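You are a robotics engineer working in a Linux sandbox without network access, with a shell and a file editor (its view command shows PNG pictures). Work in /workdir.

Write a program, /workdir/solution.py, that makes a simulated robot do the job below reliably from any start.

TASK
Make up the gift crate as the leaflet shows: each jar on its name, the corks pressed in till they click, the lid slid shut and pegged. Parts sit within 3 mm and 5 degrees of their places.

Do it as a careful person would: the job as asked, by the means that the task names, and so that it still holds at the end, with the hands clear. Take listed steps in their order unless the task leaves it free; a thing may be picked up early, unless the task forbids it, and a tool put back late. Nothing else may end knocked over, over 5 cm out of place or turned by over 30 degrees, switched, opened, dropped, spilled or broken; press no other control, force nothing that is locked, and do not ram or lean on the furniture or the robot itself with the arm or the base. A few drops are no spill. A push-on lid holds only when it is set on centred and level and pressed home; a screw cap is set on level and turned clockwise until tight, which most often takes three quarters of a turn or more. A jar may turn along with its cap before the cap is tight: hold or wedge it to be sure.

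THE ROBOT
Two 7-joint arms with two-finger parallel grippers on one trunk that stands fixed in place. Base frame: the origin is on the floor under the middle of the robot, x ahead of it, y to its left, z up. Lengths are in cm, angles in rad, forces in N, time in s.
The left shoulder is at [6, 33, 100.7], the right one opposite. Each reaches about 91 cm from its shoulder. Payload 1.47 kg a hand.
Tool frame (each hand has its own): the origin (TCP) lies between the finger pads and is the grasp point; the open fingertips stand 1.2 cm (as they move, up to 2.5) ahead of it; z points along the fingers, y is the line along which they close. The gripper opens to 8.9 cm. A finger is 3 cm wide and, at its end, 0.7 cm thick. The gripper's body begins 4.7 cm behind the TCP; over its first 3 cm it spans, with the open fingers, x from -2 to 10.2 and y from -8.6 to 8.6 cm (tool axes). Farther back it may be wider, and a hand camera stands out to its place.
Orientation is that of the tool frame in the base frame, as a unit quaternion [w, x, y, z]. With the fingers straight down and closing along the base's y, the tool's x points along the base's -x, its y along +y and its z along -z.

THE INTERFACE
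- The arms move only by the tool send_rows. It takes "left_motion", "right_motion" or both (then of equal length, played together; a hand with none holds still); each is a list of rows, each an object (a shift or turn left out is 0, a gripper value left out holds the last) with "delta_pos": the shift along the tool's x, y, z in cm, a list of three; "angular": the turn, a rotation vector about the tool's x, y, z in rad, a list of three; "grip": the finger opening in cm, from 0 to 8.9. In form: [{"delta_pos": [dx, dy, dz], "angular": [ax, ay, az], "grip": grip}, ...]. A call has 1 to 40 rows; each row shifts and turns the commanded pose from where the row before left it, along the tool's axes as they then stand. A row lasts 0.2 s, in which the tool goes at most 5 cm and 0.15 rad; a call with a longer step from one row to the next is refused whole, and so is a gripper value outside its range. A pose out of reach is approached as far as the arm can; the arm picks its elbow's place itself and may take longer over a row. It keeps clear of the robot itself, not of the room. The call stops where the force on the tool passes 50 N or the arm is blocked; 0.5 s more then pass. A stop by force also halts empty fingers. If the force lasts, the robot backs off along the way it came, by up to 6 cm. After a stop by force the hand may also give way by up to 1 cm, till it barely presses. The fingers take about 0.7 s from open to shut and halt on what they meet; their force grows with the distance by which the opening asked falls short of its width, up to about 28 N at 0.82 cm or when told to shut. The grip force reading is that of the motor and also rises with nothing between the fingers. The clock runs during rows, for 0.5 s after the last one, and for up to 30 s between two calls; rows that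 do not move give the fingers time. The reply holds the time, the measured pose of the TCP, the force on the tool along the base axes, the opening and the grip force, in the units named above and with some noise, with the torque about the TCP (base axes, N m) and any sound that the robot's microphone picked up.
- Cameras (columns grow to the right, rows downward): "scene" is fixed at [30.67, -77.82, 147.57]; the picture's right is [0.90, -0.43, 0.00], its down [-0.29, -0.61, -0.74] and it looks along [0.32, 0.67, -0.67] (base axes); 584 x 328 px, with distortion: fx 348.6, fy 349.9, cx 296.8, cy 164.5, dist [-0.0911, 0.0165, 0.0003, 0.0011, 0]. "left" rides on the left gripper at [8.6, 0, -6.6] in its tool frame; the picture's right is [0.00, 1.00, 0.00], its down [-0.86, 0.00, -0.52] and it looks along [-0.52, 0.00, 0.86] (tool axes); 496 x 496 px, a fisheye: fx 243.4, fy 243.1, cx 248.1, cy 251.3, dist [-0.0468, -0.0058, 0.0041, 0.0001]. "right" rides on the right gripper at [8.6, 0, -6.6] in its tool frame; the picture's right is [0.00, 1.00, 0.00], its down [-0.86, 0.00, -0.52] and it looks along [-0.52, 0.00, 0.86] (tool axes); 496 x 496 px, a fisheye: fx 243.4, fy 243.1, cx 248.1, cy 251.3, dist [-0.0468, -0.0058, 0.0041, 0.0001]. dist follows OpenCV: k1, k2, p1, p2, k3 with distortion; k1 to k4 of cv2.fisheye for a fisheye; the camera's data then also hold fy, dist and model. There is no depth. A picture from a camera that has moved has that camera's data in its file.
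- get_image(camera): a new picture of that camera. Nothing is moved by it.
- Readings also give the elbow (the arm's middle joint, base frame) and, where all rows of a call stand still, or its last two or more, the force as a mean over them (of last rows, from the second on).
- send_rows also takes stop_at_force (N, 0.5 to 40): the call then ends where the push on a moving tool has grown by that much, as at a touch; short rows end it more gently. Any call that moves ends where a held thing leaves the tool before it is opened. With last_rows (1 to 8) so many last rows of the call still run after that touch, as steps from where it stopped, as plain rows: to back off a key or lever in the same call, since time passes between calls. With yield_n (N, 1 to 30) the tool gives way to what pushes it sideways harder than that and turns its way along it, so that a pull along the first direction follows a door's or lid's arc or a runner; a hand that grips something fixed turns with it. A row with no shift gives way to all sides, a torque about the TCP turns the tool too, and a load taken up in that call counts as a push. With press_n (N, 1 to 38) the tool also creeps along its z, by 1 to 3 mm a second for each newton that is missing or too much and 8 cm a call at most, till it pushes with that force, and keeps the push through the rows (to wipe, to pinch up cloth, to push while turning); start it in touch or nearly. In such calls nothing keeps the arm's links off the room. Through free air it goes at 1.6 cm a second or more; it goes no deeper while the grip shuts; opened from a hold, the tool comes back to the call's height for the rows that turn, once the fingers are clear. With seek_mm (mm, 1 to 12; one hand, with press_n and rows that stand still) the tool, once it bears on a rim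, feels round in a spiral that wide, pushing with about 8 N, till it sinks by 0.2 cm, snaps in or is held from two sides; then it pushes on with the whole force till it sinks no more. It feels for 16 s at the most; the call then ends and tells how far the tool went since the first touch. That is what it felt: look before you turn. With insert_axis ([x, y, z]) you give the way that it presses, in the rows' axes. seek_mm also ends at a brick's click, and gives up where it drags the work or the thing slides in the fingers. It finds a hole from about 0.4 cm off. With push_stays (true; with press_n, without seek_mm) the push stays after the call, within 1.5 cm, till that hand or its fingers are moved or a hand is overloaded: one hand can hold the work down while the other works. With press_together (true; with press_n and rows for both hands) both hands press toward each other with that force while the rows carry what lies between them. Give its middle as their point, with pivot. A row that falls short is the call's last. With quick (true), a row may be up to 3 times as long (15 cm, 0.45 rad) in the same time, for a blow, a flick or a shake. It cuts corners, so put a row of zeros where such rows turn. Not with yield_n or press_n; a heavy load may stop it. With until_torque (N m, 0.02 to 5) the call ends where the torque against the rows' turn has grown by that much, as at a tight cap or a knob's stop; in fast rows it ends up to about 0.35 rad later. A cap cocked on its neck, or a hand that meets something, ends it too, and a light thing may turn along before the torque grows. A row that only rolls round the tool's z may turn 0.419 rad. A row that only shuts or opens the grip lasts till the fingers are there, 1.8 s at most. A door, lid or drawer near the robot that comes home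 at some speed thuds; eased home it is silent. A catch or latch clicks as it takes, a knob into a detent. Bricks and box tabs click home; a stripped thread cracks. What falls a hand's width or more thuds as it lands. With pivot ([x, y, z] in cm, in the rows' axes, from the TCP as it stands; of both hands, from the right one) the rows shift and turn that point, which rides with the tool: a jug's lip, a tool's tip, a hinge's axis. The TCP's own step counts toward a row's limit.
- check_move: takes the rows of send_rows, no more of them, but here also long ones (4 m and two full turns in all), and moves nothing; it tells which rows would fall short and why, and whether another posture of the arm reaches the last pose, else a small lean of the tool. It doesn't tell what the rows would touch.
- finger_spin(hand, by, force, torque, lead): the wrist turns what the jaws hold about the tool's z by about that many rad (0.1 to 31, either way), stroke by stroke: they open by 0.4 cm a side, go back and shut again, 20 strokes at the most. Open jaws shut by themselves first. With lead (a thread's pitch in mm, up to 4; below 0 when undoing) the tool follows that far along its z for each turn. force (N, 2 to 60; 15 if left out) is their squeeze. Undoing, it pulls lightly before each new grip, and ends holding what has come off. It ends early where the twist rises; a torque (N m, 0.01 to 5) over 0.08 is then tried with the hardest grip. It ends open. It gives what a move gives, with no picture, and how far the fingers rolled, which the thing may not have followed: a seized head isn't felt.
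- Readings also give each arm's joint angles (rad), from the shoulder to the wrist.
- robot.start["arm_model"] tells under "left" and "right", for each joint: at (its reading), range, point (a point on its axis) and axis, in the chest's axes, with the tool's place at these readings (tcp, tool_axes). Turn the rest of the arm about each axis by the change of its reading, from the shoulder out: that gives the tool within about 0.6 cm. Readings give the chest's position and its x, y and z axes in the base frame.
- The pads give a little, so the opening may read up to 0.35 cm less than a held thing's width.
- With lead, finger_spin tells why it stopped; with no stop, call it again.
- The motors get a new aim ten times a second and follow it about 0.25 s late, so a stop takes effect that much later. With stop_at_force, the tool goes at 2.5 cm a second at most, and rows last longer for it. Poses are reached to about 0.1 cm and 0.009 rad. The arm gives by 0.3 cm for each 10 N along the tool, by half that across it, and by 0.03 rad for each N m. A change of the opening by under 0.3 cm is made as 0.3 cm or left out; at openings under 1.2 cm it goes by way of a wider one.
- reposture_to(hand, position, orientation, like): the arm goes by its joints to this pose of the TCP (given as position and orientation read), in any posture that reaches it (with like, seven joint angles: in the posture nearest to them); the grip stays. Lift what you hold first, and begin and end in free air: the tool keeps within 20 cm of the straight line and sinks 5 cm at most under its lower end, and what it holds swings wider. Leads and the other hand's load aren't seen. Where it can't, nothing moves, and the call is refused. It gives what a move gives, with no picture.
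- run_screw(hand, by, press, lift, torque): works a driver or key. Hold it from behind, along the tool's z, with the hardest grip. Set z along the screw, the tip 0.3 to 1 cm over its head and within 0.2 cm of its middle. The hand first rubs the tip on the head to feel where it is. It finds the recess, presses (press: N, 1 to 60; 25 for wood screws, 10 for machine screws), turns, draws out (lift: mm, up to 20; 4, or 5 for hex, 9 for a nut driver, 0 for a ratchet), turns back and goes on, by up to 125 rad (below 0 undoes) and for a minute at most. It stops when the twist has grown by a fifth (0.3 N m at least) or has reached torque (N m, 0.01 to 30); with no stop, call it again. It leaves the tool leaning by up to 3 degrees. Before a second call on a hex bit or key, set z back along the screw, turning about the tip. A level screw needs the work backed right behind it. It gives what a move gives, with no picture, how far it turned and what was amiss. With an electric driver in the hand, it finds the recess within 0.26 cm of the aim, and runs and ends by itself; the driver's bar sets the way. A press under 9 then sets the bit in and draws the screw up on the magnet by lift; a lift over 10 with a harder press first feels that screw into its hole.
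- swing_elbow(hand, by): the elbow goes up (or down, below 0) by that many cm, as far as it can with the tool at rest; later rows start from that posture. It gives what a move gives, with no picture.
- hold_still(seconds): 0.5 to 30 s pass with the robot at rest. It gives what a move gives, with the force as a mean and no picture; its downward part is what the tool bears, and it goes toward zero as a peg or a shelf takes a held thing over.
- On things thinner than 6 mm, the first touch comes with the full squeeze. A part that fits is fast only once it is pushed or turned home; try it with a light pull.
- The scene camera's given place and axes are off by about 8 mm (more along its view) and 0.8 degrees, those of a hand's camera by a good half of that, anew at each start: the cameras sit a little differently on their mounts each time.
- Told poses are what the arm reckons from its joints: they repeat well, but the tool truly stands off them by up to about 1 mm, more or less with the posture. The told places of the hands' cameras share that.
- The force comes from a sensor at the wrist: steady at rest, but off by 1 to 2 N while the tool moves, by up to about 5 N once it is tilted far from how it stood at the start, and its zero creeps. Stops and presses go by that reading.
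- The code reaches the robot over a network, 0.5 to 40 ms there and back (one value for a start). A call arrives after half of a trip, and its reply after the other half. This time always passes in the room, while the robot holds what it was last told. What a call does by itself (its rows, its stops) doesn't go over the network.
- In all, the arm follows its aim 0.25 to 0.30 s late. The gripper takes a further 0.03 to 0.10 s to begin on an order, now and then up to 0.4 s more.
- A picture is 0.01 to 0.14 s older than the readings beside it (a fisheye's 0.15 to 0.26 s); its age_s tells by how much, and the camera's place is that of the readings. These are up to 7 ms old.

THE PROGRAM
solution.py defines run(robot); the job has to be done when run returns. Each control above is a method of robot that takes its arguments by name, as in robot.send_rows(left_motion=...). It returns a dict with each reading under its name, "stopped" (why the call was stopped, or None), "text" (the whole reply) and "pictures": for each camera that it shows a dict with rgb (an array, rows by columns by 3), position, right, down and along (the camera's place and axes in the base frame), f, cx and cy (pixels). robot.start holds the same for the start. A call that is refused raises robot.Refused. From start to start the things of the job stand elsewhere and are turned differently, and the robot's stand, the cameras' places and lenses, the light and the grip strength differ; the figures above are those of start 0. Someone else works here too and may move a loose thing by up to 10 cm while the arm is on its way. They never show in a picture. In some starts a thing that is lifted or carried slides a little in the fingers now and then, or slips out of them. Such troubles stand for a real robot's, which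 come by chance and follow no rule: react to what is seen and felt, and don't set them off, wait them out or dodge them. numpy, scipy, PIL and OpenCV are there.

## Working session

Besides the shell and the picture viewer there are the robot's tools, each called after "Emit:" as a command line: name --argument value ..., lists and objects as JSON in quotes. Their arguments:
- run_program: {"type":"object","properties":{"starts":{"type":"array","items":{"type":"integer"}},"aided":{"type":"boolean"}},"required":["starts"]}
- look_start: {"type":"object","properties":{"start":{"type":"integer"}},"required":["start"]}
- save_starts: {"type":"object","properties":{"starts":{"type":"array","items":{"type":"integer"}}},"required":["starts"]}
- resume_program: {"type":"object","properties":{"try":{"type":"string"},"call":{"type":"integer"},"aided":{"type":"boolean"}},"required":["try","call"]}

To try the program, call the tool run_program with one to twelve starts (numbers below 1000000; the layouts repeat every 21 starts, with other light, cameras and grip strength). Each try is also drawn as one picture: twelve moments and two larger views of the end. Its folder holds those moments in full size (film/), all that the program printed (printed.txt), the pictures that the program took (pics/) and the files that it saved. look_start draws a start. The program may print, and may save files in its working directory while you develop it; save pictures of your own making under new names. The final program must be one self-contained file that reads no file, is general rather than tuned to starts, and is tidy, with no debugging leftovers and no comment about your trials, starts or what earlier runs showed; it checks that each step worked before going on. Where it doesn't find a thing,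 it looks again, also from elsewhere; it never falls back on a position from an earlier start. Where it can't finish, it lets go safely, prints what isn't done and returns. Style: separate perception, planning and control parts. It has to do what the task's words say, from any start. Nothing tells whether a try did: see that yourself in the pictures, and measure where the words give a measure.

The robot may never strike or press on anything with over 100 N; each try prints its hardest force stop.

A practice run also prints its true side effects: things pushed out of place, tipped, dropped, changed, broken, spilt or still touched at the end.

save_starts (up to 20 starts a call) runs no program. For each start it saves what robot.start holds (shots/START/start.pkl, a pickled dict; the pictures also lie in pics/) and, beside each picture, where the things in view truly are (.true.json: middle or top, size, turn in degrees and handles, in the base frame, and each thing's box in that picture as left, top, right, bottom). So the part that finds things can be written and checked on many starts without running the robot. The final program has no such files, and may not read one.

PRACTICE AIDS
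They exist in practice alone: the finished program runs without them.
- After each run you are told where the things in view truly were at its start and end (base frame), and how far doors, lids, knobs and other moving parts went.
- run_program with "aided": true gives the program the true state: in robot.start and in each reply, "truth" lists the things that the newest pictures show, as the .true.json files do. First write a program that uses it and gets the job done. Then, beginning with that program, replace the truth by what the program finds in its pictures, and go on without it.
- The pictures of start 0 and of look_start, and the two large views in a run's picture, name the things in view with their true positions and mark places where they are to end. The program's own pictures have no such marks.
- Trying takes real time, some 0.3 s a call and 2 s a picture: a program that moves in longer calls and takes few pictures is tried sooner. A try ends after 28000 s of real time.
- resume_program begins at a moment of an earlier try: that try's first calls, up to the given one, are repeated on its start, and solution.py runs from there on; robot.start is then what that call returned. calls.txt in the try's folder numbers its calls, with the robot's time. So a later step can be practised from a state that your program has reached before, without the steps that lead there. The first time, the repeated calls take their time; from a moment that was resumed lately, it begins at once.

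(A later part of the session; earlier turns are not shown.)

```bash
cd /workdir && wc -l src/*.py && ls dev runs | head -100
```

```text
    15 src/00_head.py
   220 src/10_geometry.py
   275 src/20_kit.py
   356 src/30_perception.py
   108 src/33_fallen.py
   117 src/35_scene.py
   370 src/40_planning.py
   115 src/45_rescue.py
   188 src/50_control.py
   143 src/55_survey.py
   400 src/60_job.py
  2307 total
dev:
b.sh
ba.py
base.py
cal0.pkl
cals.pkl
cam.py
cases.py
collect.py
collect2.py
common.py
cv.py
drop.py
e1.py
e2.py
ed.py
force.py
l.sh
lib.py
log.py
m1.py
m2.py
pv.py
rs.py
show.py
skip.py
t.py
t_cal.py
t_det.py
t_fall.py
t_ov.py
t_plan.py
t_surv.py
topng.py

runs:
002_start1
003_start0
004_start0
005_start0
006_start1
007_start10
007_start12
007_start16
007_start18
007_start3
007_start4
007_start5
007_start6
007_start7
007_start8
008_start1
008_start4
009_start1
009_start7
010_start1
011_start1
012_start9
013_start9
014_start1
014_start4
014_start9
015_start0
015_start2
015_start3
015_start4
015_start5
015_start6
015_start7
015_start8
016_start4
016_start6
017_start11
017_start13
017_start14
017_start15
017_start17
017_start19
017_start2
017_start23
017_start3
017_start6
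017_start7
017_start8
018_start8
019_start24
019_start25
019_start26
019_start27
019_start28
019_start29
019_start30
019_start31
019_start32
019_start33
019_start34
019_start35
020_start36
020_start37
020_start38
```

```bash
cd /workdir && cat src/45_rescue.py src/33_fallen.py
```

```text
def pinch_poses(frame, point, closings, width, depths):
    """Tool poses that have a point of a thing between the pads, as stacks of places, axes and costs.

    Flat sides that lie a little askew may also be met with level fingers.
    """
    ways = closings @ frame.R.T
    lines = [(y, y) for y in ways if abs(y[2]) < 0.8]
    if closings is not ACROSS:
        lines += [(y, unit(y * (1, 1, share))) for y in ways if 0.03 < abs(y[2]) < 0.5 for share in (0.5, 0.0)]
    if not lines:
        return None
    k, lean, depth, aside = np.array(list(product(range(len(lines)), PINCH_LEANS, depths, (0, -0.9, 0.9)))).T
    true, ys = np.moveaxis(np.array(lines)[k.astype(int)], 1, 0)
    zs = unit(ys * ys[:, 2:] - UP)
    axes = np.stack([np.cross(ys, zs), ys, zs], -1) @ turn(lean[:, None] * (0, 1, 0))
    askew = np.abs((true * zs).sum(1))
    ahead = depth + askew * width / 2 - tip_ahead(width)
    costs = 0.8 * np.abs(lean) + 1.5 * np.abs(ys[:, 2]) + 5.0 * askew + 0.3 * np.abs(aside) + 0.8 * (depths[0] - depth)
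    return frame(point) + axes[..., 2] * ahead[:, None] + axes[..., 0] * aside[:, None], axes, costs


def plan_pinches(scene, thing, shift=0.0):
    """The ways to pinch a thing however it lies, the cheapest first."""
    frame, shape, pinches = thing.frame.shifted(shift), thing.shape, []
    rooms = [(cost, slack, Relief(scene.solids(without=thing), margin, TABLE_TOP - 0.12))
             for cost, slack, margin in ((0.0, GRASP_SLACK, 0.35), (0.8, 0.7, 0.1))]
    for base, point, closings, width, depths in shape.pinches:
        poses = pinch_poses(frame, point, closings, width, depths)
        if not poses:
            continue
        p, axes, costs = poses
        hull = (frame(shape.hull) - p[:, None]) @ axes
        fits = np.min([solid.gap(hull).min(1) for solid in hand_solids(width + 0.4)], 0) > 0
        for side in SIDES:
            twist = np.abs(wrap(np.arctan2(axes[:, 1, 0], axes[:, 0, 0]) - bearing(side, frame.p) / 2))
            untried = fits.copy()
            for cost, slack, relief in rooms:
                able = untried & can_take(side, relief, p, axes, hand_points(width, width + slack))
                untried &= ~able
                pinches += [Option(base + cost + costs[k] + 0.25 * twist[k], side, width=width, opening=width + slack,
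                                   grip=frame.inverse() @ Frame(p[k], axes[k])) for k in np.flatnonzero(able)]
    return sorted(pinches, key=lambda pinch: pinch.cost)


def plan_handover(shape, pinches, options):
    """A pinch for one hand, an option for the other to take the thing over by, and the frame that they meet in."""
    plans = []
    for pinch, option in product(pinches[:300], options):
        taker = pinch.grip.inverse() @ option.grip
        if option.side == pinch.side or taker.R[2, 2] > 0.5:
            continue
        points = taker(np.vstack([hand_points(option.width, option.opening) - back * UP for back in (0.0, 1.5, 4.0)]))
        gap = np.inf
        for solid in hand_solids(pinch.width) + hand_solids(pinch.opening):
            gap = min(gap, solid.gap(points).min()) if gap > 0.15 else gap
        if gap > 0.15:
            cost, meeting = plan_meeting(shape, pinch, option)
            if meeting:
                plans.append((cost + pinch.cost + option.cost + 2.0 * max(0.0, 0.7 - gap), pinch, option, meeting))
        if len(plans) == 400:
            break
    return min(plans, key=lambda plan: plan[0])[1:] if plans else None


def plan_meeting(shape, *holds):
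    """A frame for a thing in which each of two hands comes at it from its own side and from above, and its cost."""
    holds = sorted(holds, key=lambda hold: hold.side)
    left, right = (hold.grip.R[:, 2] for hold in holds)
    across = unit(right - left)
    ahead = unit(np.cross(across, (0.31, 0.57, 0.76)))
    spins = np.array(list(product(np.radians((0, -20, 20)), np.radians(np.arange(0, 360, 10)))))
    axes = Rotation.from_euler("ZY", spins).as_matrix() @ np.array([ahead, across, np.cross(ahead, across)])
    feet = MIDDLE * (1, 0, 0) - axes @ shape.sketch.middle
    points = np.vstack([shape.hull] + [hold.grip(hand_points(hold.opening)) for hold in holds])
    feet[:, 2] = TABLE_TOP + RIM + 2 * CARRY_GAP - turned(points, axes)[..., 2].min(1)
    costs = 0.5 * np.abs(spins[:, 0])
    for hold in holds:
        p, tool = feet + axes @ hold.grip.p, axes @ hold.grip.R
        forearm = turn_z(bearing(hold.side, MIDDLE)) @ (0.94, 0.0, -0.34) @ tool
        twist = np.abs(np.arctan2(forearm[:, 1], forearm[:, 0]))
        able = (stretch(hold.side, p, tool) < MAX_STRETCH - 3) & (tool[:, 2, 2] < 0.1) & (twist < 2.3) & (forearm[:, 2] < 0.85)
        costs += np.where(able, 0.3 * twist ** 2 + 2.0 * np.abs(tool[:, 0, 2]) + tool[:, 2, 2], np.inf)
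    best = costs.argmin()
    return costs[best], Frame(feet[best], axes[best]) if np.isfinite(costs[best]) else None


def plan_layout(scene, thing, pinch):
    """A frame in the open where a pinched thing can be let go, the same way up as it lay."""
    relief = Relief(scene.solids(without=thing), 1.8, TABLE_TOP - 1.0)
    points = np.vstack([thing.shape.hull, pinch.grip(hand_points(pinch.width, pinch.opening))])
    near = MIDDLE + (3.0, 12.0 if pinch.side == "left" else -12.0, 0.0)
    for spot, yaw in product(free_spots(scene, thing, near, 3.2), np.radians((0, 25, -25, 50, -50, 75, -75, 100, -100))):
        axes = turn_z(yaw) @ thing.frame.R
        frame = Frame(spot - axes @ thing.shape.sketch.middle, axes)
        frame = frame.raised(TABLE_TOP - frame(points)[:, 2].min())
        pose = frame @ pinch.grip
        if relief.room(frame(points)) > 0 and within_reach(pinch.side, pose.p, pose.R, RIM + 1):
            return frame
    return None


def plan_shove(scene, thing):
    """The shortest way to draw a hemmed-in thing to where it can be pinched, or else the way to the most room."""
    solids, hull = scene.solids(without=thing), thing.frame(thing.shape.hull)
    tight, wide = Relief(solids, 0.0), Relief(solids, 1.2)
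    room, free = min(tight.room(hull), 0.0), []
    for length in (0.5, 1.0, 1.6, 2.5):
        ways = [way for way in ring(length, 0.0, 8) if min(tight.room(hull + k * way) for k in (0.4, 0.7, 1.0)) > room - 0.2]
        counts = [len(plan_pinches(scene, thing, way)) for way in ways]
        if any(counts):
            return 1.3 * ways[np.argmax(counts)]
        free += ways
    return max(free, key=lambda way: np.minimum(wide.room((hull + way)[:, None]), 0.0).sum(), default=None)


class Evidence:
    """What in a view speaks for a fallen part: edges, and its colours where nothing known explains them."""

    def __init__(self, view, sketch, known):
        self.view, self.sketch = view, sketch
        eye, rays = view.eye.p, view.rays()[::2, ::2]
        depth = (TABLE_TOP - eye[2]) / np.minimum(rays[..., 2], -1e-3)
        likeness = {colour: view.likeness(colour)[::2, ::2] for colour in COLOURS}
        explained = 1.0 * ((eye + rays * depth[..., None])[..., 0] < TABLE_EDGE + 1)
        for solid, colours in known:
            near = rays @ unit(solid.frame.p - eye) > np.cos(solid.size_from(eye))
            entry = np.full_like(depth, np.inf)
            entry[near] = solid.entry(eye, rays[near])
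            explained = np.where(entry < depth, np.max([likeness[colour] for colour in colours], 0), explained)
            depth = np.minimum(depth, entry)
        self.depth = (depth * view.sees(eye + 15.0 * rays, margin=0.3)).astype(np.float32)
        explained = np.maximum(explained, likeness["table"])
        self.tints = np.dstack([likeness[colour] - 0.7 * explained for colour in sketch.palette]).astype(np.float32)
        down, right = np.gradient(view.smooth / (view.smooth.mean(-1, keepdims=True) + 60), axis=(0, 1))
        doubled = ((right + 1j * down) ** 2).sum(-1)
        doubled /= np.abs(doubled) + 0.05 ** 2
        self.edges = np.dstack([doubled.real, doubled.imag]).astype(np.float32)

    def scores(self, middles, axes, blur, round):
        """How well the sketch matches at each of these poses, and how much of it shows, with the view blurred."""
        view, sketch = self.view, self.sketch
        towards = view.eye.p - middles
        facing = (unit(towards)[:, None] @ axes)[:, 0]
        if round:
            axes = axes @ turn(np.arctan2(facing[:, 1], facing[:, 0])[:, None] * UP)
            facing = (unit(towards)[:, None] @ axes)[:, 0]

        def place(points):
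            offsets = turned(points - sketch.middle, axes) - towards[:, None]
            pixels = view.project((view.eye.p + offsets).astype(np.float32))
            return pixels, np.linalg.norm(offsets, axis=-1) < view.lookup(self.depth, pixels / 2) + 0.7

        pixels, seen = place(sketch.dabs)
        tints = view.lookup(cv2.GaussianBlur(self.tints, (0, 0), blur / 2), pixels / 2).reshape(*seen.shape, -1)
        weights = sketch.areas * np.maximum(facing @ sketch.normals.T, 0)
        tint = (tints[:, np.arange(seen.shape[1]), sketch.colours] * weights * seen).sum(1) / (weights.sum(1) + 0.05 * sketch.areas.sum())

        pixels, seen = place(sketch.strokes)
        ways = unit(place(sketch.strokes + 0.1 * sketch.ways)[0] - pixels)
        edges = view.lookup(cv2.GaussianBlur(self.edges, (0, 0), blur), pixels) * np.hypot(1, blur / 2.5)
        agree = edges[..., 0] * (ways[..., 1] ** 2 - ways[..., 0] ** 2) - 2 * edges[..., 1] * ways[..., 0] * ways[..., 1]
        weights = sketch.lengths * np.clip(0.5 + 3 * np.maximum(*(facing @ side.T for side in sketch.sides)), 0, 1)
        edge = ((np.minimum(agree, 0.8) - 0.15) * weights * seen).sum(1) / weights.sum(1)
        return 0.4 * tint + edge


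def seek_fallen(views, shape, known, relief, centre, reach):
    """The likeliest pose of a part that may lie any way up on anything, as (score, frame).

    Poses drawn at random are let down onto the relief; the best are then varied, less and less.
    """
    random, sketch = np.random.default_rng(0), shape.sketch
    evidence = [Evidence(view, sketch, known) for view in views]
    hull, size = sketch.hull - sketch.middle, np.abs(sketch.hull - sketch.middle).max()
    count = 32000
    pitch = random.normal(0, 0.35, count) * (random.random(count) < 0.5) * min(1, 6 / size)
    roll = np.where(random.random(count) < 0.6, random.integers(4, size=count) * np.pi / 2, random.uniform(0, 2 * np.pi, count))
    axes = Rotation.from_euler("ZYX", np.c_[random.uniform(0, 2 * np.pi, count), pitch * (not shape.round), roll]).as_matrix()
    middles = np.c_[centre[:2] + random.uniform(-reach, reach, (count, 2)), np.zeros(count)]
    middles[:, 2] -= relief.room(turned(hull, axes) + middles[:, None])
    for step, keep in ((0.7, 400), (0.5, 200), (0.35, 120), (0.25, 80), (0.18, 60), (0.12, 40), (0.08, 30), (0.05, 1)):
        room = relief.room(turned(hull, axes) + middles[:, None])
        scores = np.mean([e.scores(middles, axes, max(1.0, 7 * step), shape.round) for e in evidence], 0)
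        scores -= 0.15 * np.maximum(np.abs(room) - 0.3, 0)
        kept = np.argsort(-scores)[:keep]
        if keep > 1:
            kept = np.repeat(kept, 30)
            varied = random.normal(0, step, (len(kept), 6)) * (np.arange(len(kept)) % 30 > 0)[:, None]
            varied *= random.random(varied.shape) < 0.6
            lever = np.full(3, size) if shape.round else np.array([1.8, size, size])
            flips = np.pi * (random.random((len(kept), 1)) < 0.2) * (1, 0, 0)
            middles = middles[kept] + varied[:, :3]
            axes = axes[kept] @ turn(varied[:, 3:] / lever) @ turn(flips)
    best = kept[0]
    return scores[best], Frame(middles[best] - axes[best] @ sketch.middle, axes[best])


def fit_fallen(views, shape, frame, blockers, relief):
    """Fits a fallen part freely, and then as standing or lying level if that does about as well."""
    def fit(frame, turns):
        freedoms = [(0, 0.3), (1, 0.3), (2, 0.3)] + [(axis, 0.1) for axis in turns]
        return Fit(views, shape, frame, freedoms, blockers, (3, 2), Frame(frame(middle)), shape.silhouette)

    middle = shape.sketch.middle
    best = fit(frame, (3, 4, 5))
    axes = best.frame.R
    if shape.round:
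        axes = axes @ turn_z(heading(axes[2]))
    k = np.abs(axes[2]).argmax()
    lean = np.cross(axes[:, k] * np.sign(axes[2, k]), UP)
    if np.linalg.norm(lean) < 0.25:
        level = turn(unit(lean) * np.arcsin(np.linalg.norm(lean))) @ axes
        other = fit(Frame(best.frame(middle) - level @ middle, level), (5,))
        if other.count > 0.92 * best.count:
            best = other
    else:
        best.frame = Frame(best.frame.p, axes)
    room = relief.room(best.frame(shape.hull))
    if abs(room) < 0.35:
        best.frame = best.frame.raised(-room)
    return best
```

```bash
cd /workdir && cat src/00_head.py src/10_geometry.py src/20_kit.py
```

```text
"""Makes up the gift crate: dividers, jars, corks, lid and pegs, in the leaflet's order.

The file has these parts: geometry and the robot's build, the kit's shapes, perception,
planning, control, and the job itself. Lengths are in cm, angles in rad, forces in N.
"""
import re
from functools import lru_cache
from itertools import product

import cv2
import numpy as np
from scipy import ndimage
from scipy.optimize import least_squares
from scipy.spatial import ConvexHull
from scipy.spatial.transform import Rotation
# ======================================================================================
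# Geometry: frames and solids
# ======================================================================================

UP = np.array([0.0, 0.0, 1.0])


def unit(v):
    return v / (np.linalg.norm(v, axis=-1, keepdims=True) + 1e-12)


def wrap(angle, period=2 * np.pi):
    return (angle + period / 2) % period - period / 2


def turn(vector):
    """Rotation matrix of a rotation vector."""
    return Rotation.from_rotvec(vector).as_matrix()


def turn_z(angle):
    c, s = np.cos(angle), np.sin(angle)
    return np.array([[c, -s, 0.0], [s, c, 0.0], [0.0, 0.0, 1.0]])


def turned(points, axes):
    """One copy of the points for each of a stack of orientations."""
    return points @ np.swapaxes(axes, -1, -2)


def turn_vector(matrix):
    return Rotation.from_matrix(matrix).as_rotvec()


def heading(v):
    return float(np.arctan2(v[1], v[0]))


class Frame:
    """A rigid pose: origin p and axes R. Calling it maps local points outward."""

    def __init__(self, p=(0.0, 0.0, 0.0), R=None):
        self.p = np.array(p, float)
        self.R = np.eye(3) if R is None else np.array(R, float)

    @staticmethod
    def upright(x, y, z, yaw=0.0):
        return Frame((x, y, z), turn_z(yaw))

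    def __call__(self, points):
        return np.asarray(points, float) @ self.R.T + self.p

    def __matmul__(self, other):
        return Frame(self(other.p), self.R @ other.R)

    def local(self, points):
        return (np.asarray(points, float) - self.p) @ self.R

    def inverse(self):
        return Frame(-self.p @ self.R, self.R.T)

    def shifted(self, vector):
        return Frame(self.p + vector, self.R)

    def raised(self, height):
        return self.shifted(UP * height)

    def nudged(self, step):
        """The frame after a shift step[:3] and a turn step[3:6] in its own axes."""
        return self @ Frame(step[:3], turn(step[3:6]))

    @property
    def yaw(self):
        return heading(self.R[:, 0])

    @property
    def tilt(self):
        return float(np.arccos(np.clip(self.R[2, 2], -1.0, 1.0)))


class Solid:
    """A box, or a cylinder along z (round=True), given by its middle and half sizes."""

    def __init__(self, frame, half, round=False):
        self.frame, self.half, self.round = frame, np.array(half, float), round

    @staticmethod
    def box(xs, ys, zs):
        low, high = np.sort([xs, ys, zs]).T
        return Solid(Frame((low + high) / 2), (high - low) / 2)

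    @staticmethod
    def cylinder(radius, zs):
        return Solid(Frame((0, 0, np.mean(zs))), (radius, radius, (zs[1] - zs[0]) / 2), True)

    def placed(self, frame):
        return Solid(frame @ self.frame, self.half, self.round)

    def grown(self, by):
        return Solid(self.frame, self.half + by, self.round)

    def entry(self, eye, ways):
        """How many times its way each ray from the eye goes before it meets this solid; infinite if it doesn't."""
        o, d, half = self.frame.local(eye), ways @ self.frame.R, self.half
        d = np.where(np.abs(d) < 1e-9, 1e-9, d)
        a, b = (-half - o) / d, (half - o) / d
        enter, leave = np.minimum(a, b).max(-1), np.maximum(a, b).min(-1)
        if self.round:
            dd, od = (d[..., :2] ** 2).sum(-1), d[..., :2] @ o[:2]
            root = np.sqrt(np.maximum(od ** 2 - dd * (o[:2] @ o[:2] - half[0] ** 2), 0))
            enter, leave = np.maximum(enter, (-od - root) / dd), np.minimum(leave, (root - od) / dd)
        return np.where((enter < leave) & (leave > 0), enter, np.inf)

    def size_from(self, eye):
        """The angle, seen from the eye, from this solid's middle to beyond its border."""
        ratio = np.linalg.norm(self.half) / np.linalg.norm(self.frame.p - eye)
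        return np.arcsin(ratio) if ratio < 1 else np.pi

    def gap(self, points):
        """How far the points are outside this solid; below 0 they are in it."""
        beyond = np.abs(self.frame.local(points))
        if self.round:
            beyond[..., :2] = np.linalg.norm(beyond[..., :2], axis=-1, keepdims=True)
        return (beyond - self.half).max(-1)

    def corners(self):
        if self.round:
            return self.frame(np.vstack([ring(self.half[0], z, 32) for z in (-self.half[2], self.half[2])]))
        return self.frame(np.array(list(product((-1, 1), repeat=3))) * self.half)


def ring(radius, z, count=48):
    a = np.linspace(0, 2 * np.pi, count, endpoint=False)
    return np.stack([radius * np.cos(a), radius * np.sin(a), np.full(count, float(z))], 1)


def line(a, b, spacing):
    a, b = np.array(a, float), np.array(b, float)
    return np.linspace(a, b, max(2, int(np.ceil(np.linalg.norm(b - a) / spacing)) + 1))


# ======================================================================================
# The robot's build
# ======================================================================================

SIDES = ("left", "right")
SHOULDER = {"left": np.array([6.0, 33.0, 100.7]), "right": np.array([6.0, -33.0, 100.7])}
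WRIST_BEHIND, WRIST_ASIDE = 24.7, 7.6    # the wrist's centre, from the TCP and the tool's axis
MAX_STRETCH = 63.6                       # shoulder to wrist centre, short of a straight elbow
WIDE_OPEN = 8.9
TIP_THICK, TIP_LONG = 0.72, 0.75         # the thin end of a finger
FINGER_THICK, FINGER_LONG = 1.36, 3.95   # the finger up to where its link slants outward
LENS = np.array([8.6, 0.0, -6.6])        # hand camera in the tool frame
LENS_AXIS = unit(np.array([-0.52, 0.0, 0.86]))
FINGERS_DOWN = np.diag([1.0, -1.0, -1.0])


def tool_axes(yaw, lean=0.0, roll=0.0):
    """Fingers down with the camera towards yaw; lean swings the fingertips that way too."""
    return turn(np.multiply.outer(yaw, UP)) @ turn([roll, -lean, 0.0]) @ FINGERS_DOWN


def tool_angles(R):
    """The yaw, lean and roll that tool_axes turns into R."""
    m = R @ FINGERS_DOWN
    yaw = np.arctan2(m[1, 0] - m[0, 1], m[0, 0] + m[1, 1])
    swing = turn_vector(turn_z(-yaw) @ m)
    return np.array([yaw, -swing[1], swing[0]])


def bearing(side, point):
    """Direction from a shoulder to a point."""
    return heading(np.asarray(point)[:2] - SHOULDER[side][:2])


def stretch(side, p, R):
    """How far the wrist's centre has to be from the shoulder; takes stacks of poses too."""
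    axis = R[..., 2]
    wrist = p - WRIST_BEHIND * axis - SHOULDER[side]
    along = (wrist * axis).sum(-1)
    aside = np.linalg.norm(wrist - along[..., None] * axis, axis=-1)
    return np.hypot(along, aside - WRIST_ASIDE)


def tip_ahead(opening):
    """How far the fingertips stand ahead of the TCP; their links swing them forward."""
    return np.sqrt(5.5 ** 2 - (opening / 2 - 0.9) ** 2) - 3.0


def gripper_solids(opening):
    """The gripper in its tool frame, as far as it gets into its camera's way."""
    tip, inner = tip_ahead(opening), opening / 2
    solids = [Solid.box((-2.3, 3.3), (-5.6, 5.6), (-22.0, -4.1))]
    for s in (-1, 1):
        solids += [Solid.box((-1.5, 1.5), (s * inner, s * (inner + TIP_THICK)), (tip - TIP_LONG, tip)),
                   Solid.box((-1.5, 1.5), (s * inner, s * (inner + FINGER_THICK)), (tip - 7.0, tip - TIP_LONG)),
                   Solid(Frame((0, s * (inner + 2.5), tip - 6.0), turn([s * 0.86, 0, 0])), (1.4, 1.0, 2.8))]
    return solids


def hand_solids(opening):
    """The gripper with its camera and the box on its back."""
    return gripper_solids(opening) + [Solid.box((3.3, 10.5), (-2.4, 2.4), (-16.0, -5.5)),
                                      Solid.box((-5.8, -2.3), (-4.0, 4.0), (-22.0, -7.2))]


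def gripper_points(opening):
    """Points on the edges of the gripper that could touch something, from the middle of its tips."""
    inner, body = opening / 2, -4.2 - tip_ahead(opening)
    profile = [(0.0, 0.0), (TIP_THICK, 0.0), (FINGER_THICK, -TIP_LONG), (FINGER_THICK, -FINGER_LONG),
               (FINGER_THICK + 3.2, -FINGER_LONG - 3.2)]
    parts = []
    for s in (-1, 1):
        corners = np.array([[(x, s * (inner + y), z) for y, z in profile] for x in (-1.5, 1.5)])
        parts += [line(corners[0, k], corners[1, k], 0.4) for k in range(4)]
        parts += [line(edge[k], edge[k + 1], 0.45)[1:] for edge in corners for k in (2, 3)]
    for xs, half, z in (((-2.6, 3.4), 5.6, body), ((6.6, 10.5), 2.4, body - 1.4), ((-5.8, -2.6), 2.1, body - 3.0)):
        loop = [(xs[0], -half, z), (xs[1], -half, z), (xs[1], half, z), (xs[0], half, z)]
        parts += [line(loop[k - 1], loop[k], 0.9)[1:] for k in range(4)]
    return np.vstack(parts)
# ======================================================================================
# The kit: shapes and colours of its parts, each in a frame under its middle
# ======================================================================================

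TABLE_TOP, TABLE_EDGE = 74.0, 50.0
TABLE_RGB = np.array([86.0, 109.0, 132.0])
# Colour under the light that gives the table TABLE_RGB, and the spread of its tone.
COLOURS = {
    "table": (TABLE_RGB, (0.10, 0.10, 1.2)),
    "wood": ((150, 126, 84), (0.16, 0.25, 1.0)),
    "plywood": ((156, 124, 80), (0.08, 0.12, 0.9)),
    "label": ((140, 140, 134), (0.10, 0.14, 1.0)),
    "cork": ((140, 113, 77), (0.12, 0.18, 0.7)),
    "bar": ((84, 57, 41), (0.13, 0.16, 0.5)),
    "hole": ((30, 24, 18), (0.30, 0.40, 0.5)),
    "pesto": ((71, 116, 50), (0.20, 0.35, 0.9)),
    "olive": ((45, 44, 47), (0.08, 0.09, 0.35)),
    "pepper": ((133, 42, 33), (0.25, 0.25, 0.9)),
    "honey": ((170, 143, 56), (0.12, 0.28, 0.7)),
    "salt": ((176, 182, 184), (0.07, 0.08, 0.33)),
    "chilli": ((160, 96, 40), (0.18, 0.35, 0.8)),
    "juniper": ((60, 48, 86), (0.16, 0.22, 0.8)),
    "saffron": ((168, 150, 44), (0.12, 0.35, 0.8)),
}
BACK_ROW = ("pesto", "olive", "pepper", "honey")
FRONT_ROW = ("salt", "chilli", "juniper", "saffron")

# The crate's x runs towards its low end, where the lid goes in; its y points to the back.
PITCH = 6.4
FLOOR, RIM, SILL = 0.6, 7.4, 6.3
GUIDE_TOP = 4.5
CELLS = {name: np.array([PITCH * (i - 1.5), y, FLOOR])
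         for row, y in ((BACK_ROW, PITCH / 2), (FRONT_ROW, -PITCH / 2)) for i, name in enumerate(row)}
HOLES = [np.array([13.6, y, SILL]) for y in (4.0, -4.0)]
DIVIDER_HEIGHT, STAND_LIFT = 3.6, 0.4
LID_PLATE, BAR_X, BAR_TOP = 0.42, 12.76, 1.93
CAPPED_HEIGHT, OPEN_HEIGHT = 5.3, 4.2
CORK_RADIUS, CORK_PLUG, CORK_HEIGHT = 1.76, 0.75, 1.9
PEG_SHANK, PEG_HEIGHT = 3.1, 4.5
ACROSS, END_TO_END, FACE_TO_FACE = ring(1.0, 0.0, 24), np.array([UP, -UP]), np.array([(0, 1, 0), (0, -1, 0)], float)


class Outline:
    """The silhouette of a convex set of points; it may be known to show one colour against another."""

    def __init__(self, points, inside=None, outside="table", spot=False):
        self.points, self.spot = np.asarray(points, float), spot
        self.colours = (inside, outside) if inside else None

    def trace(self, eye, spacing):
        """Points on the silhouette seen from the eye, and the way it runs at each."""
        ahead = unit(self.points.mean(0) - eye)
        across = unit(np.cross(ahead, [0.31, 0.57, 0.76]))
        rays = self.points - eye
        flat = rays @ np.stack([across, np.cross(ahead, across)], 1) / np.maximum(rays @ ahead, 1e-3)[:, None]
        loop = self.points[ConvexHull(flat, qhull_options="QJ").vertices]
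        return sample_segments(loop, np.roll(loop, -1, 0), spacing)


class Edges:
    """The border of a flat upward face, given anticlockwise from above, with sides left out."""

    spot = False

    def __init__(self, corners, z, inside, outside="table", sides=None):
        loop = np.c_[corners, np.full(len(corners), z)]
        sides = list(range(len(loop))) if sides is None else list(sides)
        self.starts, self.ends = loop[sides], np.roll(loop, -1, 0)[sides]
        self.colours = (inside, outside)

    def trace(self, eye, spacing):
        points, ways = sample_segments(self.starts, self.ends, spacing)
        return points, -ways


def sample_segments(starts, ends, spacing):
    lengths = np.linalg.norm(ends - starts, axis=1)
    bounds = np.r_[0, np.cumsum(lengths)]
    count = max(16, int(bounds[-1] / spacing))
    at = (np.arange(count) + 0.5) * bounds[-1] / count
    index = np.searchsorted(bounds, at) - 1
    ways = unit(ends - starts)[index]
    return starts[index] + ways * (at - bounds[index])[:, None], ways


def rectangle(xs, ys):
    return np.array([(xs[0], ys[0]), (xs[1], ys[0]), (xs[1], ys[1]), (xs[0], ys[1])], float)


def lathe(*profile):
    return np.vstack([ring(radius, z) for radius, z in profile])


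def prism(corners, zs):
    return np.vstack([np.c_[corners, np.full(len(corners), z)] for z in zs])


class Sketch:
    """A rough drawing of a part, for seeking it in any pose: dabs of its colours and strokes along its edges.

    A dab is (point, normal, area, colour), a stroke (point, way, length, normal on one side, on the other).
    """

    def __init__(self, dabs, strokes, hull):
        self.dabs, self.normals, self.areas, colours = (np.array(column) for column in zip(*dabs))
        self.palette, self.colours = np.unique(colours, return_inverse=True)
        self.strokes, self.ways, self.lengths, *self.sides = (np.array(column, float) for column in zip(*strokes))
        self.hull, self.middle = hull, (hull.min(0) + hull.max(0)) / 2


def lathe_sketch(profile, colours):
    """A round part, given from the middle of its foot to that of its top, as drawn from its x side."""
    corners = np.array([(radius, 0.0, z) for radius, z in profile])
    middles, ways = (corners[1:] + corners[:-1]) / 2, np.diff(corners, axis=0)
    lengths, normals = np.linalg.norm(ways, axis=1), np.cross((0.0, 1.0, 0.0), unit(ways))
    dabs, strokes = [], []
    for spin in map(turn_z, np.radians(np.arange(0, 360, 40))):
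        dabs += [(spin @ p, spin @ n, length * p[0], colour) for p, n, length, colour in zip(middles, normals, lengths, colours)
                 if (spin @ n)[0] > 0.3 or abs(n[2]) > 0.5]
        strokes += [(spin @ p, spin[:, 1], 0.7 * p[0], spin @ a, spin @ b) for p, a, b in zip(corners[1:], normals, normals[1:])
                    if spin[0, 0] > 0 or abs(a[2]) + abs(b[2]) > 0.5]
    for spin, (p, way, length) in product(map(turn_z, (np.pi / 2, -np.pi / 2)), zip(middles, ways, lengths)):
        if way[2] > 0.7:
            strokes += [(spin @ (p + k * way), spin @ unit(way), length, (1, 0, 0), (1, 0, 0)) for k in (-0.25, 0.25)]
    return Sketch(dabs, strokes, np.vstack([ring(radius, z, 12) for radius, z in profile[1:-1]]))


def divider_sketch(half, slots, slot_zs):
    faces = FACE_TO_FACE
    xs = np.linspace(1 - half, half - 1, 2 * int(half / 2))
    dabs = [((x, 0, z), normal, 1.0, "plywood") for x, z, normal in product(xs, (0.7, 2.9), faces)]
    strokes = [((x, 0, z), (1, 0, 0), 2.0, *faces) for x, z in product(xs, (0, DIVIDER_HEIGHT))]
    strokes += [((x, 0, z), UP, 2.0, *faces) for x, z in product((-half, half), (0.7, 1.8, 2.9))]
    strokes += [((x + dx, 0, z), UP, 0.7, *faces) for x, dx in product(slots, (-0.2, 0.2)) for z in np.linspace(*slot_zs, 4)[1:3]]
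    hull = np.vstack([line((-half, y, z), (half, y, z), 0.8) for y, z in product((-0.15, 0.15), (0, DIVIDER_HEIGHT))])
    return Sketch(dabs, strokes, hull)


def lid_sketch():
    xs, ys = np.linspace(-11.5, 10.0, 6), np.linspace(-5.0, 5.0, 3)
    dabs = [((x, y, LID_PLATE), UP, 1.0, "wood") for x, y in product(xs, ys)]
    dabs += [((BAR_X, y, BAR_TOP), UP, 3.0, "bar") for y in ys]
    strokes = [((x, y, LID_PLATE), (1, 0, 0), 1.0, UP, UP) for x, y in product(xs, (-6.75, 6.75))]
    strokes += [((x, y, z), (0, 1, 0), 1.0, UP, UP)
                for (x, z), y in product(((-13.55, LID_PLATE), (12.0, BAR_TOP), (13.6, BAR_TOP)), ys)]
    hull = [(x, y, 0.0) for x, y in product(np.linspace(-13.6, 13.6, 18), np.linspace(-6.75, 6.75, 9))]
    return Sketch(dabs, strokes, np.vstack([hull, line((BAR_X, -6.25, BAR_TOP), (BAR_X, 6.25, BAR_TOP), 3.0)]))


class Shape:
    """A kind of part: its colour, plan and heights for the search, its contours and its solids.

    The contours show from above while it stands; the silhouette shows from any side and on any ground.
    A part that may fall has a sketch to be sought by and pinches to be picked up by, each given as
    (cost, point between the pads, lines to close along, width there, how far the tips may go past the point).
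    """

    def __init__(self, colour, plan, heights, contours, solids, silhouette=None, stand=(), min_score=0.5):
        self.colour, self.plan, self.heights, self.min_score = colour, np.array(plan, float), heights, min_score
        self.contours, self.silhouette, self.solids = contours, silhouette or contours, solids
        self.sketch, self.pinches = None, []
        self.stand, self.lift = stand, STAND_LIFT if stand else 0.0
        self.round = len(plan) > 8
        self.radius = float(np.linalg.norm(self.plan, axis=1).max())
        self.width = float(np.ptp(self.plan, axis=0).min())
        corners = np.c_[self.plan, np.zeros(len(plan))]
        self.underside = np.vstack([line(corners[k - 1], corners[k], 0.5)[1:] for k in range(len(plan))])

    @property
    def hull(self):
        return self.sketch.hull if self.sketch else self.underside


def name_dots():
    return [Outline(ring(1.1, 0) + CELLS[name] + (0, 0.8, 0), name, "wood", spot=True) for name in CELLS]


def crate_shape():
    outer, inner = rectangle((-13.6, 14.4), (-7.2, 7.2)), rectangle((-12.8, 12.0), (-6.4, 6.4))
    contours = [Edges(outer, RIM, "wood", sides=(0, 2, 3)),
                Edges(inner[::-1], RIM, "wood", "hole", sides=(0, 2, 3)),
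                Edges(rectangle((12.8, 14.4), (-6.2, 6.2)), SILL, "wood", sides=(1,)),
                Edges(rectangle((12.8, 14.4), (-6.2, 6.2)), SILL, "wood", "hole", sides=(3,))]
    contours += [Outline(ring(0.36, 0) + hole, "hole", "wood", spot=True) for hole in HOLES]
    solids = [Solid.box((-13.6, 14.4), (-7.2, 7.2), (0, FLOOR)),
              Solid.box((-13.6, -12.8), (-7.2, 7.2), (0, RIM)),
              Solid.box((12.8, 14.4), (-7.2, 7.2), (0, SILL)),
              Solid.box((-13.6, 14.4), (6.4, 7.2), (0, RIM)),
              Solid.box((-13.6, 14.4), (-7.2, -6.4), (0, RIM))]
    for s in (-1, 1):
        solids += [Solid.box((x - 0.6, x + 0.6), (s * 5.6, s * 6.4), (0, GUIDE_TOP)) for x in (-PITCH, 0, PITCH)]
        solids += [Solid.box((s * 12.0, s * 12.8), (-0.6, 0.6), (0, GUIDE_TOP))]
    return Shape("wood", outer, (0, RIM), contours + name_dots(), solids, min_score=0.28)


def divider_shape(length, clips_at, slots, slot_zs):
    half, top = length / 2, DIVIDER_HEIGHT
    side = [(-half, 0), (half, 0), (half, top - 0.3), (half - 0.3, top), (0.3 - half, top), (-half, top - 0.3)]
    points = [(x, y, z) for x, z in side for y in (-0.15, 0.15)]
    stand = [Solid.box((x - 0.6, x + 0.6), (-y, y), (-STAND_LIFT, z))
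             for x in (-clips_at, clips_at) for y, z in ((2.25, 0.0), (0.9, 1.05))]
    stand.append(Solid.box((-clips_at, clips_at), (-2.25, -1.2), (-STAND_LIFT, 0.0)))
    shape = Shape("wood", rectangle((-half, half), (-0.15, 0.15)), (0, top), [Outline(points, "wood")],
                  [Solid.box((-half, half), (-0.15, 0.15), (0, top))], [Outline(points)], stand, 0.38)
    shape.sketch = divider_sketch(half, slots, slot_zs)
    for x in np.linspace(1.2 - half, half - 1.2, 2 * int(half) - 1):
        shape.pinches += [(0.05 * abs(x), (x, 0, top / 2), END_TO_END, top, (0.8, 0.45, 0.2))]
        shape.pinches += [(0.05 * abs(x), (x, 0, z), FACE_TO_FACE, 0.3, (0.6,)) for z in (0.7, top - 0.7)]
    return shape


def jar_shape(name):
    if name in BACK_ROW:
        top, radius, rings = CAPPED_HEIGHT, 2.08, [ring(2.08, CAPPED_HEIGHT - 0.11)]
    else:
        top, radius, rings = OPEN_HEIGHT, 2.02, [ring(2.0, OPEN_HEIGHT - 0.06), ring(1.46, OPEN_HEIGHT - 0.2)]
    body = np.vstack([lathe((1.95, 0.0), (2.1, 0.3), (2.1, 3.0)), rings[0]])
    shape = Shape(name, ring(radius, 0, 24)[:, :2], (2.2, top), [Outline(points) for points in rings],
                  [Solid.cylinder(2.1, (0, top))], [Outline(body)] + [Outline(points) for points in rings])
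    profile = [(0, 0), (2.05, 0), (2.1, 0.5), (2.1, 1.9), (radius, top)] + [(1.46, top)] * (name in FRONT_ROW) + [(0, top)]
    shape.sketch = lathe_sketch(profile, [name, name, "label", name, name, name])
    shape.pinches = [(0.2 * z, (0, 0, z), ACROSS, 4.1, (1.2, 0.6, 0.0, -0.6)) for z in (0.8, top / 2, top - 0.8)]
    shape.pinches += [(1.2, (0, 0, top / 2), END_TO_END, top, (0.6, -0.3, -1.1))]
    return shape


def cork_shape():
    top = ring(CORK_RADIUS, CORK_HEIGHT)
    head = np.vstack([ring(CORK_RADIUS, CORK_PLUG), top])
    plug = lathe((1.35, 0.0), (1.42, CORK_PLUG))
    solids = [Solid.cylinder(CORK_RADIUS, (CORK_PLUG, CORK_HEIGHT)), Solid.cylinder(1.4, (0, CORK_PLUG))]
    shape = Shape("cork", top[::2, :2], (CORK_PLUG, CORK_HEIGHT), [Outline(top)], solids,
                  [Outline(head), Outline(top), Outline(plug)], min_score=0.6)
    profile = [(0, 0), (1.35, 0), (1.42, CORK_PLUG), (CORK_RADIUS, CORK_PLUG), (CORK_RADIUS, CORK_HEIGHT), (0, CORK_HEIGHT)]
    shape.sketch = lathe_sketch(profile, ["cork"] * 5)
    shape.pinches = [(0.0, (0, 0, 1.35), ACROSS, 2 * CORK_RADIUS, (0.9, 0.4, 0.0)),
                     (0.5, (0, 0, CORK_HEIGHT / 2), END_TO_END, CORK_HEIGHT, (0.8, 0.0, -0.6))]
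    return shape


def lid_shape():
    plate = [(-13.53, 6.4), (-13.53, -6.4), (-12.7, -6.72), (11.95, -6.72), (11.95, 6.72), (-12.7, 6.72)]
    contours = [Edges(plate, LID_PLATE, "wood", sides=(0, 2, 4)),
                Edges(plate, LID_PLATE, "wood", "bar", sides=(3,)),
                Edges(rectangle((12.0, 13.6), (-6.3, 6.3)), BAR_TOP, "bar", sides=(0, 1, 2)),
                Edges(rectangle((-10.35, 8.74), (-4.53, 4.53)), LID_PLATE, "wood", "wood")]
    contours += [Outline(ring(0.36, BAR_TOP) + (BAR_X, hole[1], 0), "hole", "bar", spot=True) for hole in HOLES]
    solids = [Solid.box((-13.6, 12.0), (-6.75, 6.75), (0, LID_PLATE)),
              Solid.box((12.0, 13.6), (-6.25, 6.25), (0, BAR_TOP))]
    shape = Shape("wood", rectangle((-13.6, 13.9), (-6.75, 6.75)), (0, LID_PLATE), contours, solids)
    shape.sketch = lid_sketch()
    return shape


def peg_shape():
    head = lathe((0.8, PEG_SHANK), (0.8, PEG_HEIGHT - 0.12), (0.7, PEG_HEIGHT))
    shank = lathe((0.15, 0.0), (0.25, 0.25), (0.25, PEG_SHANK))
    solids = [Solid.cylinder(0.8, (PEG_SHANK, PEG_HEIGHT)), Solid.cylinder(0.25, (0, PEG_SHANK))]
    shape = Shape("pepper", ring(0.8, 0, 16)[:, :2], (PEG_SHANK, PEG_HEIGHT), [Outline(head)], solids,
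                  [Outline(head), Outline(shank)], [Solid.cylinder(2.9, (-STAND_LIFT, 2.0))], 0.42)
    profile = [(0, 0), (0.25, 0), (0.25, PEG_SHANK), (0.8, PEG_SHANK), (0.8, PEG_HEIGHT), (0, PEG_HEIGHT)]
    shape.sketch = lathe_sketch(profile, ["wood"] * 2 + ["pepper"] * 3)
    shape.pinches = [(0.0, (0, 0, 1.3), ACROSS, 0.5, (0.8, 0.45, 0.25)), (0.5, (0, 0, 3.8), ACROSS, 1.6, (0.6, 0.2))]
    return shape


def leaflet_solids():
    """The leaflet leans back from its foot; x runs along the foot and y away from the robot."""
    return [Solid.box((-22.0, 22.0), (0.47 * z - 0.5, 18.0), (z, z + 1.5)) for z in np.arange(0.0, 27.0, 1.5)]


CRATE, LID, CORK, PEG = crate_shape(), lid_shape(), cork_shape(), peg_shape()
LONG_DIVIDER = divider_shape(25.5, 9.4, (-PITCH, 0.0, PITCH), (1.8, DIVIDER_HEIGHT))
SHORT_DIVIDER = divider_shape(12.7, 3.9, (0.0,), (0.0, 1.8))
JARS = {name: jar_shape(name) for name in CELLS}
```

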